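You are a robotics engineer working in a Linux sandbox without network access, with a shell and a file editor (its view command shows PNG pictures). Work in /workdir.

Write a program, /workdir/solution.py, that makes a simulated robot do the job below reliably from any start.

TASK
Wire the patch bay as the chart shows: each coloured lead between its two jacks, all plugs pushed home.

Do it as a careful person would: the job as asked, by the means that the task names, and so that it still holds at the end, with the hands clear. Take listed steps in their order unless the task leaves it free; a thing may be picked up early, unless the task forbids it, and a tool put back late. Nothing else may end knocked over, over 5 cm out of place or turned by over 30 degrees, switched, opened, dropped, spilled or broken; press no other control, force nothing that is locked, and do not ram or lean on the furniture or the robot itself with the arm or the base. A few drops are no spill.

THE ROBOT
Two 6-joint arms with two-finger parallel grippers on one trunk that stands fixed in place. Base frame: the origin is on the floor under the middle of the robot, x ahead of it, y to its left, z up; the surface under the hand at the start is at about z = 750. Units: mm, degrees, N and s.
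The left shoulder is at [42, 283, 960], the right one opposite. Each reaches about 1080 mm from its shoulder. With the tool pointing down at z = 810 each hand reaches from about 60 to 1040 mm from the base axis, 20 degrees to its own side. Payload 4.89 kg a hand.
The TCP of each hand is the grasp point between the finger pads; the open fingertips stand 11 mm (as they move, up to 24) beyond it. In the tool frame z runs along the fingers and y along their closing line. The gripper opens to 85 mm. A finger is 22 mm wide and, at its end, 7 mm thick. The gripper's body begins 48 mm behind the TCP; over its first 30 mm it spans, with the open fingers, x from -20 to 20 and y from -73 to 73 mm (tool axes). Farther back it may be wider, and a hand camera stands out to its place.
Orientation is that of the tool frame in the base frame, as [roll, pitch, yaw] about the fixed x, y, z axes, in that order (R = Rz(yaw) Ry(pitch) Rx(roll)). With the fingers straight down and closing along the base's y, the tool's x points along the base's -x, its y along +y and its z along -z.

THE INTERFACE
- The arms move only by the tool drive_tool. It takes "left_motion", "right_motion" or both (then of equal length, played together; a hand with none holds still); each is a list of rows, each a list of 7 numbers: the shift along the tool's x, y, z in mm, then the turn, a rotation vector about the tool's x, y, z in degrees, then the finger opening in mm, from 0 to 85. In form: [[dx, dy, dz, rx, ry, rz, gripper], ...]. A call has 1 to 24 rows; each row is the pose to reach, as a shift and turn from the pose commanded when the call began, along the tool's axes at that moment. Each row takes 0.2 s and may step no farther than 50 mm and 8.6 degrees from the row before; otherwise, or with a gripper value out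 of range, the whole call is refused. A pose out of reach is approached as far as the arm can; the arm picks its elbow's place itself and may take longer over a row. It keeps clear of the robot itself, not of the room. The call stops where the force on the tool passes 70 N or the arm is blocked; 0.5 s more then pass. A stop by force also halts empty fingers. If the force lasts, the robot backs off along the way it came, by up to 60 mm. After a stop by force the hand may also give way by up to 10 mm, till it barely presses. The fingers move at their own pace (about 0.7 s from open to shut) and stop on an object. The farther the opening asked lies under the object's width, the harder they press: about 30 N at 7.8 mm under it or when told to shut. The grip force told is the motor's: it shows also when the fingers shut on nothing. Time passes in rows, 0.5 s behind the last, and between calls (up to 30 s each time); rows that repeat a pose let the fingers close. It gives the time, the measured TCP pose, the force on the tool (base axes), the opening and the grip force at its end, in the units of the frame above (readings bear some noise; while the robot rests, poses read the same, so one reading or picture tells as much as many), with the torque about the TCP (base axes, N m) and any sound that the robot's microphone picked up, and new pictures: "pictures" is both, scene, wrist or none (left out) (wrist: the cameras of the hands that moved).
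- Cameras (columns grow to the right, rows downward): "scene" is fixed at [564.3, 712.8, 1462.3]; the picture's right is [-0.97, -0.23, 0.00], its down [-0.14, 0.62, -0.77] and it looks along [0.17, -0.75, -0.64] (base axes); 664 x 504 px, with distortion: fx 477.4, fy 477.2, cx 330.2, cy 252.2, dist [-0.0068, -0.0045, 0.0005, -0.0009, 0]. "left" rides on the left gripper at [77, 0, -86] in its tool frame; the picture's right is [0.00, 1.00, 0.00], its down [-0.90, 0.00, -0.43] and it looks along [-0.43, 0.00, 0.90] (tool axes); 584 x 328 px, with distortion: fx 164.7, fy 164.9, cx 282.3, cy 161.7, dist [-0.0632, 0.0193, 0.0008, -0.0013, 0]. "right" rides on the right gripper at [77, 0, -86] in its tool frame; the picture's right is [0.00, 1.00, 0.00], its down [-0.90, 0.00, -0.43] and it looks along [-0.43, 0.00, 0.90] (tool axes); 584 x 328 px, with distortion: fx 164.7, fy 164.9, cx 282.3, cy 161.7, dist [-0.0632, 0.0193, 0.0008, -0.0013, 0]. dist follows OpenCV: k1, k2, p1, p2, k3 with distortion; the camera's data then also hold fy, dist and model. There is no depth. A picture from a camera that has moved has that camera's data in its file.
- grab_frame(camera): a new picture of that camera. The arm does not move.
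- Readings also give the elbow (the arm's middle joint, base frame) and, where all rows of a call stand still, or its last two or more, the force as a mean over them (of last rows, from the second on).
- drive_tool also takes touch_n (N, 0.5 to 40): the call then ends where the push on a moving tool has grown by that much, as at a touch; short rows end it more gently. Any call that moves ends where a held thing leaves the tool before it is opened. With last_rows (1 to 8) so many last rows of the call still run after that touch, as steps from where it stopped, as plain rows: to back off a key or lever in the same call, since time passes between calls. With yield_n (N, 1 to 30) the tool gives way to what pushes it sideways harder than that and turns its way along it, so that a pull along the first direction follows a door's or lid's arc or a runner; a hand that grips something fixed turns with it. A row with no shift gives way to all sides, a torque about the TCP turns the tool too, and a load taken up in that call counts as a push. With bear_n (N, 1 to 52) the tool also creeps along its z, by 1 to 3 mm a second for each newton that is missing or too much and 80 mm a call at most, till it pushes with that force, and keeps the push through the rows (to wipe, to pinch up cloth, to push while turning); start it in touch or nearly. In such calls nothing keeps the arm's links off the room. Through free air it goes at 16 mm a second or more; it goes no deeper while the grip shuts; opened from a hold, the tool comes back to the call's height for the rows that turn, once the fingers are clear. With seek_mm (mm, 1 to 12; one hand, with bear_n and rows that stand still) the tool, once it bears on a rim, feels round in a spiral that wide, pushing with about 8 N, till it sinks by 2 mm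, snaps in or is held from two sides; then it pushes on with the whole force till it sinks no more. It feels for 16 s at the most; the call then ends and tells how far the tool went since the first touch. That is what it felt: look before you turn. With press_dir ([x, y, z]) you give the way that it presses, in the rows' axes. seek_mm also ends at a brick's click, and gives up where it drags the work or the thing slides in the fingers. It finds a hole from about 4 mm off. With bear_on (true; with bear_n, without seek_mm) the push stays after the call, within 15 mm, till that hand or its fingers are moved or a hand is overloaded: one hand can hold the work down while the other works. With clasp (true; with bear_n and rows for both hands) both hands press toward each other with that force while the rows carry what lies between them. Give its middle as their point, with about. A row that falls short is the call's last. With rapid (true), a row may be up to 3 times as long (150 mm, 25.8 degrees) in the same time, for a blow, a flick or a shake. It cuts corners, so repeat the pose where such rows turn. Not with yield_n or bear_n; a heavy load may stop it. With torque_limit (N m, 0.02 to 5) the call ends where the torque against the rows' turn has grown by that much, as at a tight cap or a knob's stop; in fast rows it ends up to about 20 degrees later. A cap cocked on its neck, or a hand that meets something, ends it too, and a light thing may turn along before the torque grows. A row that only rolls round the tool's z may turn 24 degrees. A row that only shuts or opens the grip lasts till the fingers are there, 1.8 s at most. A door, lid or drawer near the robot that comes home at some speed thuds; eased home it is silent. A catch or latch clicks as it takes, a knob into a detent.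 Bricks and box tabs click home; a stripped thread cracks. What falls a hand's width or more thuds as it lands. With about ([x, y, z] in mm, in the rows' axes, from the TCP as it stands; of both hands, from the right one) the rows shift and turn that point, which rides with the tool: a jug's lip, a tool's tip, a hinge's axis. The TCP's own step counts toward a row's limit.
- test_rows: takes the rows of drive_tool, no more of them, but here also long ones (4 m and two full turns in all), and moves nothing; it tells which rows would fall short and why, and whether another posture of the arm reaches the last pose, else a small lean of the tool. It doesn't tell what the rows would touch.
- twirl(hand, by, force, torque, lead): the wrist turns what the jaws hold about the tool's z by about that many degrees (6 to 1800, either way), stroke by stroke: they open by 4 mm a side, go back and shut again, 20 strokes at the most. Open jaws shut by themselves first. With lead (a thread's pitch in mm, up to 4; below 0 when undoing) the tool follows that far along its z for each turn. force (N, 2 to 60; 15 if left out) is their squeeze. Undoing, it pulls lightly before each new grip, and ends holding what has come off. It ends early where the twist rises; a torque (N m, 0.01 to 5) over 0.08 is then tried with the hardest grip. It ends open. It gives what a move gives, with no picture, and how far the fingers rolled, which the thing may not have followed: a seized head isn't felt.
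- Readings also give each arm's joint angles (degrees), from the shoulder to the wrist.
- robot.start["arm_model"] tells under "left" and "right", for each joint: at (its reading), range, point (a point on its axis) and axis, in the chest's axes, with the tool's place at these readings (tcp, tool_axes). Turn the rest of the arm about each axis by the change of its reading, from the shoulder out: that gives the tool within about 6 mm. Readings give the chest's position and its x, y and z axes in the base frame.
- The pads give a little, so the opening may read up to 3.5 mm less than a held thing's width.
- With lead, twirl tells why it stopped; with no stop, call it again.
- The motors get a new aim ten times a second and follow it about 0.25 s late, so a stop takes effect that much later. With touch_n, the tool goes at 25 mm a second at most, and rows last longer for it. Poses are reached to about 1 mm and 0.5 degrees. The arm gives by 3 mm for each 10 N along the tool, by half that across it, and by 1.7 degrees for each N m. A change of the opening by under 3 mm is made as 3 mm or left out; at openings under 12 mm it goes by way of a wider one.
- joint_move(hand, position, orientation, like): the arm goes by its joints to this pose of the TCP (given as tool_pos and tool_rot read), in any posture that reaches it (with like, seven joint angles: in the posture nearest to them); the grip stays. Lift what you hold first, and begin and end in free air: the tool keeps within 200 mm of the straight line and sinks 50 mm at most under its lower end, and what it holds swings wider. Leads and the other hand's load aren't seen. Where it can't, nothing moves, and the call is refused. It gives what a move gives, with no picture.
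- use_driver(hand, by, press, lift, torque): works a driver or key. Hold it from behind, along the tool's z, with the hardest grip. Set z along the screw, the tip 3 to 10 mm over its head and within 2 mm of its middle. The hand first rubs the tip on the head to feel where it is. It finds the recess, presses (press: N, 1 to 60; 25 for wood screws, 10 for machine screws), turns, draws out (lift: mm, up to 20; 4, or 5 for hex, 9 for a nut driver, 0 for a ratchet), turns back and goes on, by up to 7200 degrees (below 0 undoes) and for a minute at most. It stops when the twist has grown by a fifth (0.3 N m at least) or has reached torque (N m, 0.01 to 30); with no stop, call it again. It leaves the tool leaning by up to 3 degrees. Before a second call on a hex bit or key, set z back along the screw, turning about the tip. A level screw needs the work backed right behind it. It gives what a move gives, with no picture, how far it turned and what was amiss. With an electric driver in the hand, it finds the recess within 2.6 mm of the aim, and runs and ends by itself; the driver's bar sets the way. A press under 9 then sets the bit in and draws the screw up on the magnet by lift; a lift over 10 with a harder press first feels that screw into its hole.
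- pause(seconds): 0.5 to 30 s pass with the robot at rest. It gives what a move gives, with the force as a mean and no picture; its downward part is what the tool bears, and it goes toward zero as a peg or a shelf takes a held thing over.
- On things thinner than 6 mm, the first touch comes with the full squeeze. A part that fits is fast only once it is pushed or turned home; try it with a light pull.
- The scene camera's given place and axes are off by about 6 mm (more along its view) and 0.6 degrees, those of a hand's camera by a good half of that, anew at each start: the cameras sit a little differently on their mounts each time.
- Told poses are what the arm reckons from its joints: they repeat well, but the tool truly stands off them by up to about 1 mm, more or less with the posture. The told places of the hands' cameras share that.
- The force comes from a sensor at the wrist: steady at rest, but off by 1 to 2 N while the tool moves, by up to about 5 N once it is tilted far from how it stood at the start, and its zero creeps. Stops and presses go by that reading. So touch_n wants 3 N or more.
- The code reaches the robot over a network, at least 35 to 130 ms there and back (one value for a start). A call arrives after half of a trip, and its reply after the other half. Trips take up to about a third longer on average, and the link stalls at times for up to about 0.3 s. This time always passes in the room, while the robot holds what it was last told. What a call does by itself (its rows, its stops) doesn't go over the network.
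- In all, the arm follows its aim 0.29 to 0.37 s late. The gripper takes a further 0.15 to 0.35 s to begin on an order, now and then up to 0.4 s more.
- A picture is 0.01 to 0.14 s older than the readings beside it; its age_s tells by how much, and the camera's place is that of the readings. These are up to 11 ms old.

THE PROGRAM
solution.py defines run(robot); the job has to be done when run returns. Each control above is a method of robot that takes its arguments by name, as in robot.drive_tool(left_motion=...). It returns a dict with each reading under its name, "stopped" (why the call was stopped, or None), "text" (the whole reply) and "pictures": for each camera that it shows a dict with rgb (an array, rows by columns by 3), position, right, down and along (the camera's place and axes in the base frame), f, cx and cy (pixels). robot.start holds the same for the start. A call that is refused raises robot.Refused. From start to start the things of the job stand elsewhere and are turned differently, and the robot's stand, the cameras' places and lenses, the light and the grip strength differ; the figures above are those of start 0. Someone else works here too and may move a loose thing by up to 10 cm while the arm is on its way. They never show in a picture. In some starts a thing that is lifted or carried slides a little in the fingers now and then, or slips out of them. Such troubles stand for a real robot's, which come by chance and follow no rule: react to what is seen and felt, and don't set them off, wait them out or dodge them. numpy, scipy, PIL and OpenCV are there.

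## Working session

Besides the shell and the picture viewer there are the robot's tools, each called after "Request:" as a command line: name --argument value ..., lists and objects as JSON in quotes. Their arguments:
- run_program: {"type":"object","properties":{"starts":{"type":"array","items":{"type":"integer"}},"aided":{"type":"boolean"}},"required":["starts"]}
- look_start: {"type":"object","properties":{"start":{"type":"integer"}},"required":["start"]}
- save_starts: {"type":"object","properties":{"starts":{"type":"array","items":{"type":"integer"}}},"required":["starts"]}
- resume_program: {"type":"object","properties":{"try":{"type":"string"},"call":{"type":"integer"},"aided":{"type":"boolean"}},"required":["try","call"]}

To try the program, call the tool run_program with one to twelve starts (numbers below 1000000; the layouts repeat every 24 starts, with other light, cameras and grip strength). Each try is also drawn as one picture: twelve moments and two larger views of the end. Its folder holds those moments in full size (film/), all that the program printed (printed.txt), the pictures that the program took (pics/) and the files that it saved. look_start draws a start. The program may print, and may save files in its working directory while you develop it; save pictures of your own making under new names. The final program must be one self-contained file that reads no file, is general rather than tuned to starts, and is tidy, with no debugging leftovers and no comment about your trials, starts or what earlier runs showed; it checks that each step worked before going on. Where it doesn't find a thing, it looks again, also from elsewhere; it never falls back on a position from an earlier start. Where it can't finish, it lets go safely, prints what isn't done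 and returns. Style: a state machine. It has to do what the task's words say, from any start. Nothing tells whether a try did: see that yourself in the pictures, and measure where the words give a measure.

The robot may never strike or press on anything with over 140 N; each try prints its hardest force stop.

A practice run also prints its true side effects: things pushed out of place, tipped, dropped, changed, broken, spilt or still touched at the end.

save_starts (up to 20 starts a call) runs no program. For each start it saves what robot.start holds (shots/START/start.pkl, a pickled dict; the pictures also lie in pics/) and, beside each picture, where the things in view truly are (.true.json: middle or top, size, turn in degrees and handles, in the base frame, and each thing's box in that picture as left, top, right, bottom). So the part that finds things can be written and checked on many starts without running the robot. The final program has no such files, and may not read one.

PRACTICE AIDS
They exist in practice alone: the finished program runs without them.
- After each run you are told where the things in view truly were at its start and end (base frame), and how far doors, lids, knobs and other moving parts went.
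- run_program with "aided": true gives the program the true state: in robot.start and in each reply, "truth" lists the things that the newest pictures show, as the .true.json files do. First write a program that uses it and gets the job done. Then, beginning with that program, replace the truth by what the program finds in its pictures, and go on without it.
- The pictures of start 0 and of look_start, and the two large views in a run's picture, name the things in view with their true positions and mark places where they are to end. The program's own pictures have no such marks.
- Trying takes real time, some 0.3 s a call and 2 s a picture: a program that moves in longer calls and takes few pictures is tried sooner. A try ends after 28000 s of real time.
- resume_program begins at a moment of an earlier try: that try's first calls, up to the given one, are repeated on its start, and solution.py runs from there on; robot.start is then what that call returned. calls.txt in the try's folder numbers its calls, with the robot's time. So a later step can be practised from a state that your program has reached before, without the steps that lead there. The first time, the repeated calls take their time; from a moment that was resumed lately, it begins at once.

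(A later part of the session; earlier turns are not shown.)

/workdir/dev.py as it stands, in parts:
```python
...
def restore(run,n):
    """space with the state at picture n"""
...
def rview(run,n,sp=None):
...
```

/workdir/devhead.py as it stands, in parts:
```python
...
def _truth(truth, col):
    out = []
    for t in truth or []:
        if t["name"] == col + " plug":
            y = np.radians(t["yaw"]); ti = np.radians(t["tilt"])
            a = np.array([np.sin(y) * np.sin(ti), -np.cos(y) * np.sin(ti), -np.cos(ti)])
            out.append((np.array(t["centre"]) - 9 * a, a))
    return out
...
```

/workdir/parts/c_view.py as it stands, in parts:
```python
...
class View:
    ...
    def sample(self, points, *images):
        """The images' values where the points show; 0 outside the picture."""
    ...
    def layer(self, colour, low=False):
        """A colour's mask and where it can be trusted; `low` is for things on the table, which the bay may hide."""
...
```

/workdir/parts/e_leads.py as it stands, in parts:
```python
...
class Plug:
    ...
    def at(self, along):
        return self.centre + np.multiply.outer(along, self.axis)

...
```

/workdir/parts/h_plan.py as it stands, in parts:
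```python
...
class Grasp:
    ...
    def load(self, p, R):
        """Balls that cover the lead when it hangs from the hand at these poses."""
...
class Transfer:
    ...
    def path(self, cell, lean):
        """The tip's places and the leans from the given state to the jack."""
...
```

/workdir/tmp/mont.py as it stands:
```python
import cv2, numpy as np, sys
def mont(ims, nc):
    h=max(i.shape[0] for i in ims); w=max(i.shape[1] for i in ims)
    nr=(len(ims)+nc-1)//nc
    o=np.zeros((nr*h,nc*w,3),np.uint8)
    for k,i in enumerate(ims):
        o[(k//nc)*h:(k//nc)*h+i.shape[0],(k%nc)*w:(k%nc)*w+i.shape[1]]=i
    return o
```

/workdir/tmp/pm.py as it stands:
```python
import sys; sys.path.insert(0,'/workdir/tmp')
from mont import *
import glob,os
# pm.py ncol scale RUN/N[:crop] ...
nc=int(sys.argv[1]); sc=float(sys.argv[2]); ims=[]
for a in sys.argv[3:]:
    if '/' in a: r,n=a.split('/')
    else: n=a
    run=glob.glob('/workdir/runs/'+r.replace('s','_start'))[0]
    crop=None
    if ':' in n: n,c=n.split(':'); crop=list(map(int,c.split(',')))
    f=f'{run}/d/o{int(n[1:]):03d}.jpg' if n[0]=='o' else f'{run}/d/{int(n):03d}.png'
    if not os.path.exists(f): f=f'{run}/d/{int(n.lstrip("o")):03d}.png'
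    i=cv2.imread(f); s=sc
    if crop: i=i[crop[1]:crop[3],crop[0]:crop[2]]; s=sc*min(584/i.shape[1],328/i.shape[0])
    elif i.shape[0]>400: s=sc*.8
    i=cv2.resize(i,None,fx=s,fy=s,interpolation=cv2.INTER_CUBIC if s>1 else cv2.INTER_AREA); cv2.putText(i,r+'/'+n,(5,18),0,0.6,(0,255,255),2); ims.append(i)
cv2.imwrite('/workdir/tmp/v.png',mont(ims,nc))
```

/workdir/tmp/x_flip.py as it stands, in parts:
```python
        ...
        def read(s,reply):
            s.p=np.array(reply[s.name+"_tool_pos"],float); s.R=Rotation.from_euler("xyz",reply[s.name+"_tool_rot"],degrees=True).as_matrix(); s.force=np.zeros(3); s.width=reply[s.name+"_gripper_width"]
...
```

View /workdir/tmp/v.png

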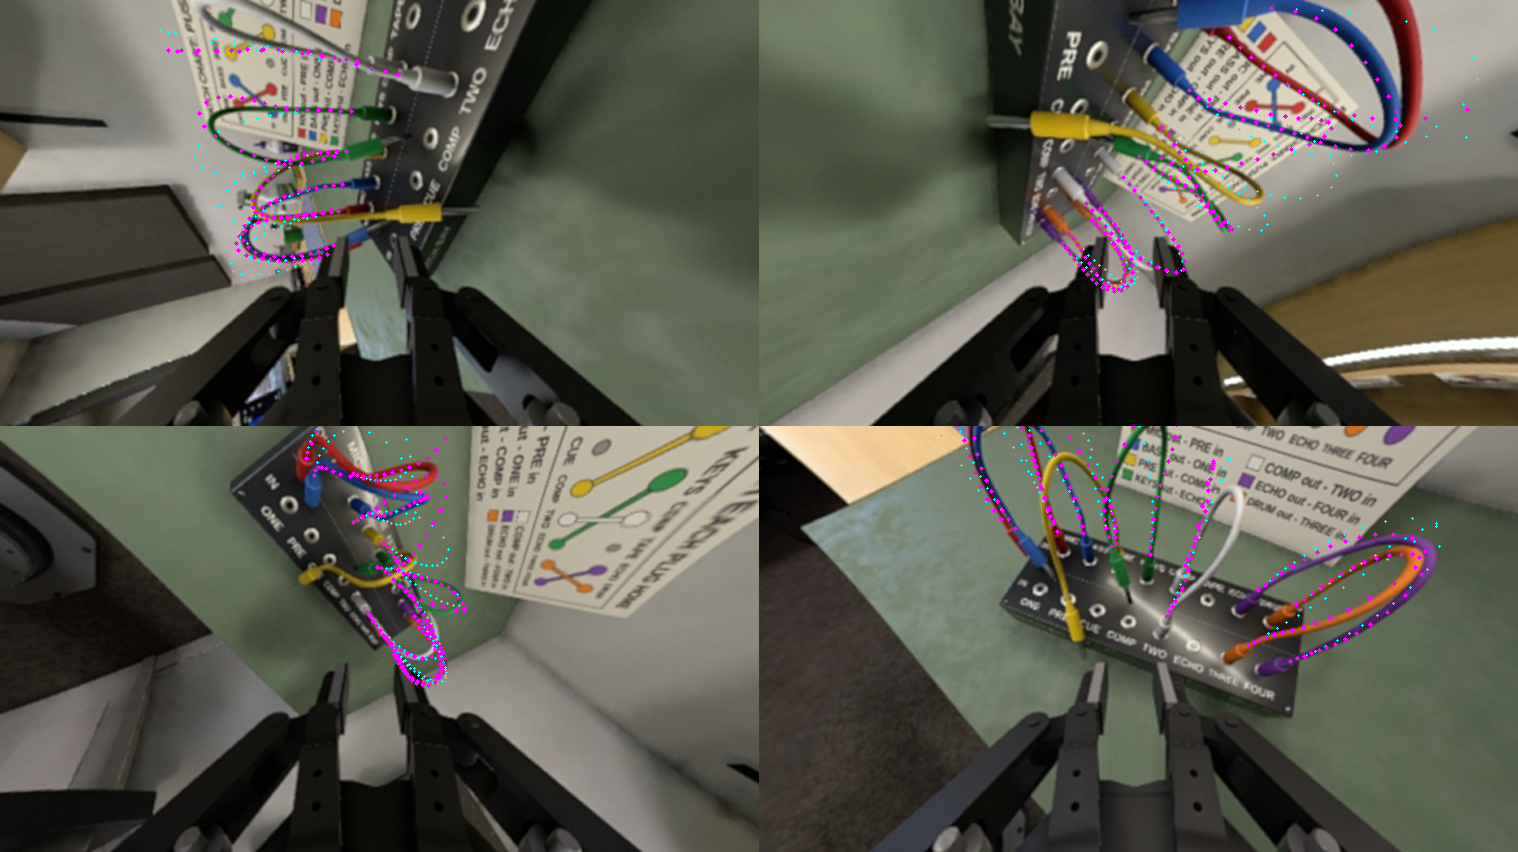

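```bash
cd /workdir; cat > tmp/b2.py <<'EOF'
from dev import *
import os
exec(open('/workdir/devhead.py').read().split('def _truth')[1].split('def against')[0].join(['def _truth','']))
shifts=np.mgrid[-8:9:2.,-8:9:2.,-4:5:4.].reshape(3,-1).T
for s in (0,5,9,14,4,6,10,11):
    run=f'015_start{s}'; out={}
    for f in sorted(glob.glob(f'/workdir/runs/{run}/d/*.pkl')):
        b=os.path.basename(f)
        if not b[0].isdigit(): continue
        n=int(b[:3]); d=pickle.load(open(f,'rb'))
        if d['cam']!='scene' or not d['loose']: continue
        sp=restore(run,n); v=rview(run,n,sp)
        for c,p in sp.loose.items():
            own,known=np.moveaxis(v.sample(p.at(np.array([-12.,-4,4,12]))+shifts[:,None],v.layer(c)),-1,0)
            match=(own*known).mean(1).max(); shown=known.mean(1).min()
            tr=_truth(d['truth'],c); e=min([np.linalg.norm(t[0]-p.centre) for t in tr],default=-1) if len(tr)==2 else -1
            out.setdefault(c,[]).append(f"{'!' if e>12 else ''}{match*9.9:.0f}/{known.mean()*9.9:.0f}")
    print(run)
    for c,l in out.items(): print('  ',c,' '.join(l))
EOF
./py tmp/b2.py
```

```text
015_start0
   red 10/10 10/10 10/10 10/10 10/10 10/10 10/10 10/10 10/10 10/10 10/10
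   blue 10/10 10/10 10/10 10/10 10/10 10/10 10/10 10/10 10/10 10/10
   yellow 10/7 10/7 10/7 10/7 10/7 10/7 10/7 10/7 10/7
   green 10/10 10/10 10/10 10/10 10/10 10/10 10/10 10/10
   white 8/9 !7/7 !6/7 !7/7 !6/7 !7/7 !6/7
015_start5
   red 10/10 10/9 10/10 10/10 10/10 10/10 10/10 10/10 10/10 10/10 10/10 10/10 10/10 10/10 10/10 10/10
   blue 10/10 10/10 10/10 !6/9 !6/9 !6/9 !6/9 !6/9 !6/9 !6/9 !6/9 !6/9 !6/9 !6/9 !6/9
   yellow 10/10 10/10 10/10 10/10 10/10 10/10 10/10 10/10 10/10 10/10 10/10 10/10 10/10 10/10
   green 10/10 10/10 10/10 10/10 10/10 10/10 10/10 10/10 10/10 10/10 10/10 10/10 10/10
   white 10/10 10/10 10/10 10/10 10/10 10/10 !10/10 10/10 10/10 9/10 !10/10 10/10
   purple 10/10 10/10 10/10
   orange 10/10
015_start9
   red 10/10 10/10 10/10 10/10 10/10 10/10 10/10 10/10 10/10 10/10 10/10 10/10 !0/10 !3/10
   blue 10/10 10/10 10/10 10/10 10/10 10/10 10/10 10/10 10/10 10/10 10/10 !5/10
   yellow 10/10 10/10 10/10 10/10 10/10 10/10 10/10 10/10 10/10
   green 10/10 10/10 10/10 10/10 10/10 10/10 10/10
   white 10/10 10/10 10/10 10/10 10/10
   purple 10/10 10/10 10/10
   orange 10/10
015_start14
   red 10/10 10/10 10/10 10/10 10/10 10/10 10/10 10/10 10/10 10/10 10/10 10/10 10/10 10/10 10/10 10/10
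   blue 10/10 10/10 10/10 10/10 10/10 10/10 10/10 10/10 10/10 10/10 10/10 10/10 10/10 10/10 10/10
   yellow 10/10 10/10 10/10 10/10 10/10 10/10 10/10 10/10 10/10 10/10 !4/10 !4/10 !4/10 !4/9
   green 10/10 10/10 10/10 10/10 10/10 10/10 10/10 10/10 10/10 10/10 10/10 10/10 10/10
   white 10/10 10/10 10/10 10/10 10/10 10/10 10/10 !9/10 !10/10 !10/10 !10/10 !4/0
   purple 10/10 10/10 10/10 10/10
   orange 10/10 10/10
015_start4
   red 10/10 10/10 10/10 10/10 10/10 10/10 10/10 10/10 10/10
   blue 10/10 10/10 10/10 10/10 10/10 10/10 10/10 10/10
015_start6
   red 10/10 10/10 10/10 10/10 10/10 10/10 10/10 10/10 10/10 10/10 10/10 !8/10 !8/10 !0/10
   blue 10/10 10/10 10/10 10/10 10/10 10/10 10/10 10/10 10/10 10/10 10/10 10/10
   yellow 10/10 10/10 10/10 10/10 10/10 10/10 10/10 10/10 10/10 10/10
   green 10/10 10/10 10/10 10/10 10/10 10/10 10/10 10/10
   white 10/10 10/10 10/10 10/10 10/10 10/10
   purple 10/10 10/10 10/10 0/10
   orange 10/10
015_start10
   red 10/10 9/10 10/10 9/10 10/10 10/10 10/10 10/10 10/10 10/10 10/10 10/10 10/10 9/10 9/10 10/10 10/10 10/10 !0/10
   blue 10/10 10/10 10/10 10/10 10/10 10/10 10/10 10/10 10/10 10/10 10/10 10/10 10/10 10/10 10/10 10/10
   yellow 10/10 10/10 10/10 10/10 10/10 10/10 10/10 10/10 10/10 10/10 10/10 10/10 10/10
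   green 10/10 10/10 10/10 10/10 10/10 10/10 10/10 10/10 10/10 10/10 10/10
   white 10/10 10/10 10/10 10/10 10/10 10/10 10/10 10/10 10/10
   purple 10/10 10/10 10/10 10/10 10/10 10/10
   orange 10/10
015_start11
   red 10/10 8/8 8/8 8/8 8/8 8/8 8/8 8/8 8/8 8/8 !0/10 !0/10 !0/10 !0/10 !0/10 !0/10 !0/10 !0/10
   blue 10/10 10/10 10/10 10/10 10/10 10/10 10/10 10/10 10/10 !0/10 !0/10 !0/10 !0/10 !0/10 !0/10 !0/10 !0/9
   yellow 10/10 10/10 10/10 10/10 10/10 10/10 10/10 !9/10 !0/10 !0/10 !0/10 !0/10 !0/10 !0/10 !0/10 !0/0
   green 10/10 10/10 10/10 10/10 10/10 10/10 10/10
   white 10/10 10/10 10/10 10/10 10/10
   purple 10/10 10/10 10/10
   orange 10/10
```

```bash
cd /workdir; tmp/lg 015_start4 0 99999 130 | grep -n "STATE\|SETB\|grasp" | sed -n '14,50p' | cut -c1-130;  tmp/lg 015_start10 0 99999 130 | grep -B3 "SETB" | cut -c1-130
```

```text
52:[ 331.4 c170 p42] SETBACK the yellow lead is not where it was
54:[ 337.3 c172 p43] STATE find_lead yellow
55:[ 346.9 c176 p45] SETBACK the yellow lead is not where it was
57:[ 352.6 c178 p46] STATE find_lead yellow
58:[ 361.2 c182 p48] SETBACK the yellow lead is not where it was
60:[ 367.1 c184 p49] STATE find_lead yellow
63:[ 381.5 c191 p52] STATE move_lead yellow
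64:[ 381.5 c191 p52] grasp yellow left cord 217 70 False 2.3 [559. 374. 757.] to [ 661. -107. 757.] 90
65:[ 394.1 c194 p53] SETBACK the cord is not where it was
67:[ 398.3 c196 p54] STATE find_lead yellow
68:[ 409.1 c200 p56] SETBACK the yellow lead is not where it was
70:[ 415.2 c202 p57] STATE find_lead yellow
71:[ 424.8 c206 p59] SETBACK the yellow lead is not where it was
73:[ 430.7 c208 p60] STATE find_lead yellow
76:[ 445.1 c214 p63] STATE move_lead yellow
77:[ 445.1 c214 p63] grasp yellow left cord 270 42 False 9.3 [1125. 501. 752.] to [ 711. -104. 757.] 105
79:[ 462.6 c221 p64] SETBACK the fingers stopped at 0 mm
[ 484.2 c260 p62] direct 1000.0 least 0.6 0 plugs None
[ 484.2 c260 p62] move inf
[ 484.2 c260 p62] STATE clear_neighbour yellow
[ 498.1 c266 p65] SETBACK the lead cannot be taken hold of
--
[ 974.1 c500 p119] second []
[ 982.9 c503 p120] second [[-35.0, -25.0, 26.0, 0.45, [0.23, -0.24]]]
[ 982.9 c503 p120] TRUE along 0.9 off [ 4.7 -0. 1.1] ang 24.9
[ 982.9 c503 p120] SETBACK the loose plug was not found
--
[1170.0 c589 p145] move 4.2
[1170.0 c589 p145] STATE move_lead orange
[1170.0 c589 p145] grasp orange right cord 221 58 True 2.6 [ 562. -483. 757.] to [ 666. -323. 757.] 75
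[1177.3 c591 p146] SETBACK the cord is not where it was
--
[1194.7 c600 p150] move 5.3
[1194.7 c600 p150] STATE move_lead orange
[1194.7 c600 p150] grasp orange right cord 235 70 False 3.5 [ 559. -396. 757.] to [ 666. -326. 757.] 90
[1200.1 c602 p151] SETBACK the cord is not where it was
--
[1216.3 c610 p155] STATE move_lead orange
[1216.3 c610 p155] grasp orange left cord 217 70 False 2.3 [561. 429. 757.] to [664. 154. 757.] 90
[1236.1 c617 p156] width 0.0 30.5 [-0.7 -0.4 0.7] [-0.2 1.6 -3.1]
[1236.1 c617 p156] SETBACK the fingers stopped at 0 mm
--
[1927.6 c1007 p229] width 13.9 38.0 [0.1 0.4 0.2] [ 0.4 -0.6 4.3]
[1941.7 c1013 p231] in hand TRUE along 1.3 off [-1.1 -0.2 0. ] ang 1.9
[1952.1 c1022 p231] peck 0 0 7.9
[1965.6 c1034 p231] SETBACK the plug did not snap home
```

```bash
cd /workdir; python3 tmp/pm.py 3 0.85 015s4/o40 o42 o52 o63 015s10/o62 o145 o155 o142 015s10/o58
```

```text
(no output)
```

View /workdir/tmp/v.png

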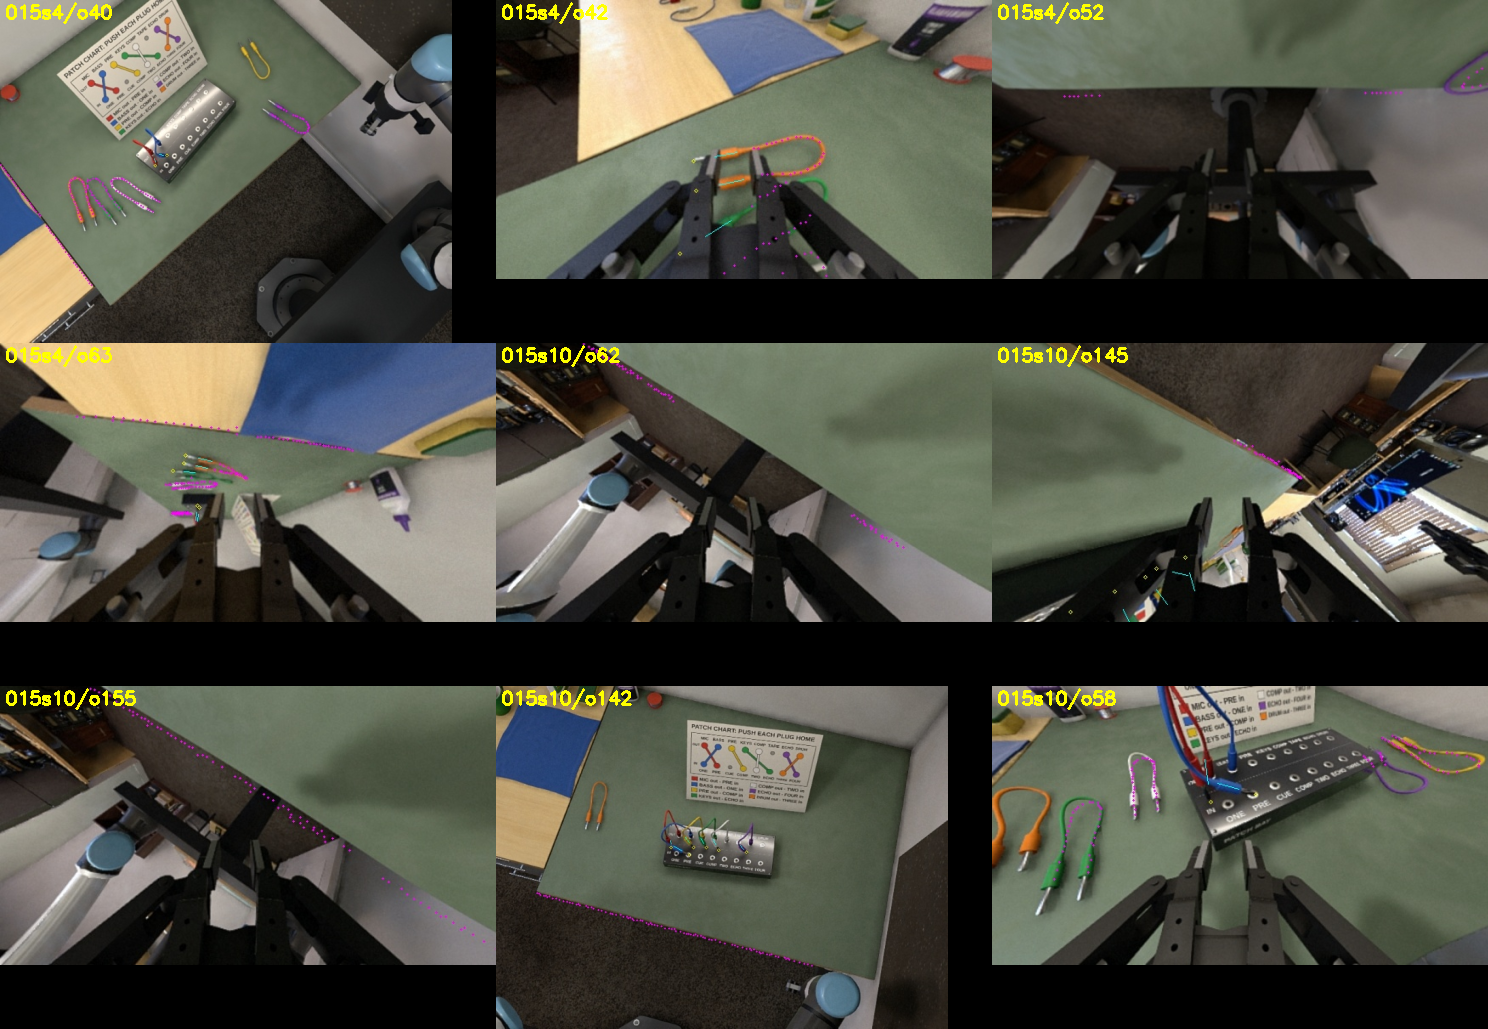

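```bash
cd /workdir; grep -h "creep stop" runs/015_*/log.txt | cut -c1-190 | head -14; grep -h "creep stop" runs/015_*/log.txt | wc -l; grep -n "" runs/015_start11/log.txt | grep -A45 "STATE take_second green" | grep -v "  seat " | cut -c1-170 | head -24; sed -n 768,780p runs/015_start11/calls.txt | cut -c1-200; grep -h "width" runs/015_*/log.txt | awk '{print $(NF-7), $(NF-6)}' | head -0; for s in 0 5 9 14 4 6 10 11; do echo $s $(grep -h " width" runs/015_start$s/log.txt | sed 's/.*width //' | awk '$1>9{printf "%.0f ", $2}'); done
```

```text
0
754:[1486.0 c738 p168] STATE take_second green
755:[1486.0 c738 p168]   second plan 2.3 right 35.0 0.0 28.0 leans [-94, -94, -94, -94, -94, -94, -94, -94] [[-20, -32], [-20, -48], [0, -64], [20, -80], [40, -96], [60, 
756:[1486.0 c738 p168]     route right [0, 11, 1] [(1.8, 0.1), (0.5, 0.1)]
757:[1495.1 c741 p169]    last look [-0.  -0.  -0.3] 0.0 0.81 1.0 | TRUE along 2.2 off [3.4 1.  0.7] ang 23.8
758:[1502.4 c745 p169]    width 13.6 37.9 [ 0.3 -0.5  0.2] [-0.1  1.4 -0.2]
759:[1512.6 c748 p169] STATE seat_plug green
760:[1512.6 c749 p170]    bay 2 [-0.3  0.4  0. ] 0.04
761:[1513.8 c751 p171]    in hand TRUE along 1.1 off [1.3 0.  0. ] ang 1.1
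762:[1513.8 c751 p171]    bay 2 [0.2 0.4 0. ] -0.06
768:[1524.7 c760 p171]      peck 0 0 9.9
778:[1536.3 c770 p171]     sound ['heard: snap']
781:[1541.6 c774 p172] STATE choose_lead green
782:[1541.6 c774 p172]     route right [0, 9, 1] [(0.2, 0.1), (1.5, 0.1)]
783:[1545.5 c775 p172]     sound ['heard: pop, thud, thud, thud, thud']
784:[1547.3 c777 p173]    fixtures: chart [1108.  -61.  750.] -77.6 0.713
785:[1547.3 c777 p173]    fixtures: bay [1176.   11.  802.] -105.6 0.016 -0.0
786:[1547.3 c777 p173] STATE find_second yellow
787:[1547.3 c777 p173]    look_at left [4.4, 4.5] [768. -46. 849.]
788:[1547.3 c777 p173]     route left [0, 32, 12, 1] [(1.3, 0.1), (1.6, 0.1), (0.3, 0.1)]
789:[1556.4 c780 p174]    look_at left [5.9] [760. -72. 868.]
790:[1556.4 c780 p174]     route left [0, 30, 1] [(0.4, 0.1), (0.4, 0.1)]
791:[1559.9 c782 p175]    second []
792:[1559.9 c782 p175]    look_at left [7.7] [728.  46. 921.]
793:[1559.9 c782 p175]     route left [0, 33, 1] [(0.8, 0.1), (0.7, 0.1)]
768 1534.0 s drive_tool
769 1535.1 s drive_tool
770 1536.3 s drive_tool
771 1537.5 s drive_tool
772 1539.6 s drive_tool
773 1541.6 s drive_tool
774 1541.7 s grab_frame
775 1545.5 s drive_tool
776 1547.3 s drive_tool
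777 1547.4 s grab_frame
778 1555.1 s drive_tool
779 1556.4 s drive_tool
780 1556.5 s grab_frame
0 30 29 30 30 30 30 30 30
5 27 27 28 27 26 27 27 27 27 26 26 27 27 26 27 27 27
9 37 37 37 36 37 37 37 37 37 37 38 37 37 36 36 37 37 37 37
14 28 28 27 28 28 28 28 28 27 28 28 28 28 28 28 27
4 26 26
6 27 27 26 27 27 27 26 27 27 27 27 27 27 28 26 27 27 27 27
10 37 38 38 38 38 38 37 38 38 38 38 38 38 38 37 38 38 38 38 38 38
11 38 38 38 38 38 39 38 38 38 37 38 38 38 38 38 38 38
```

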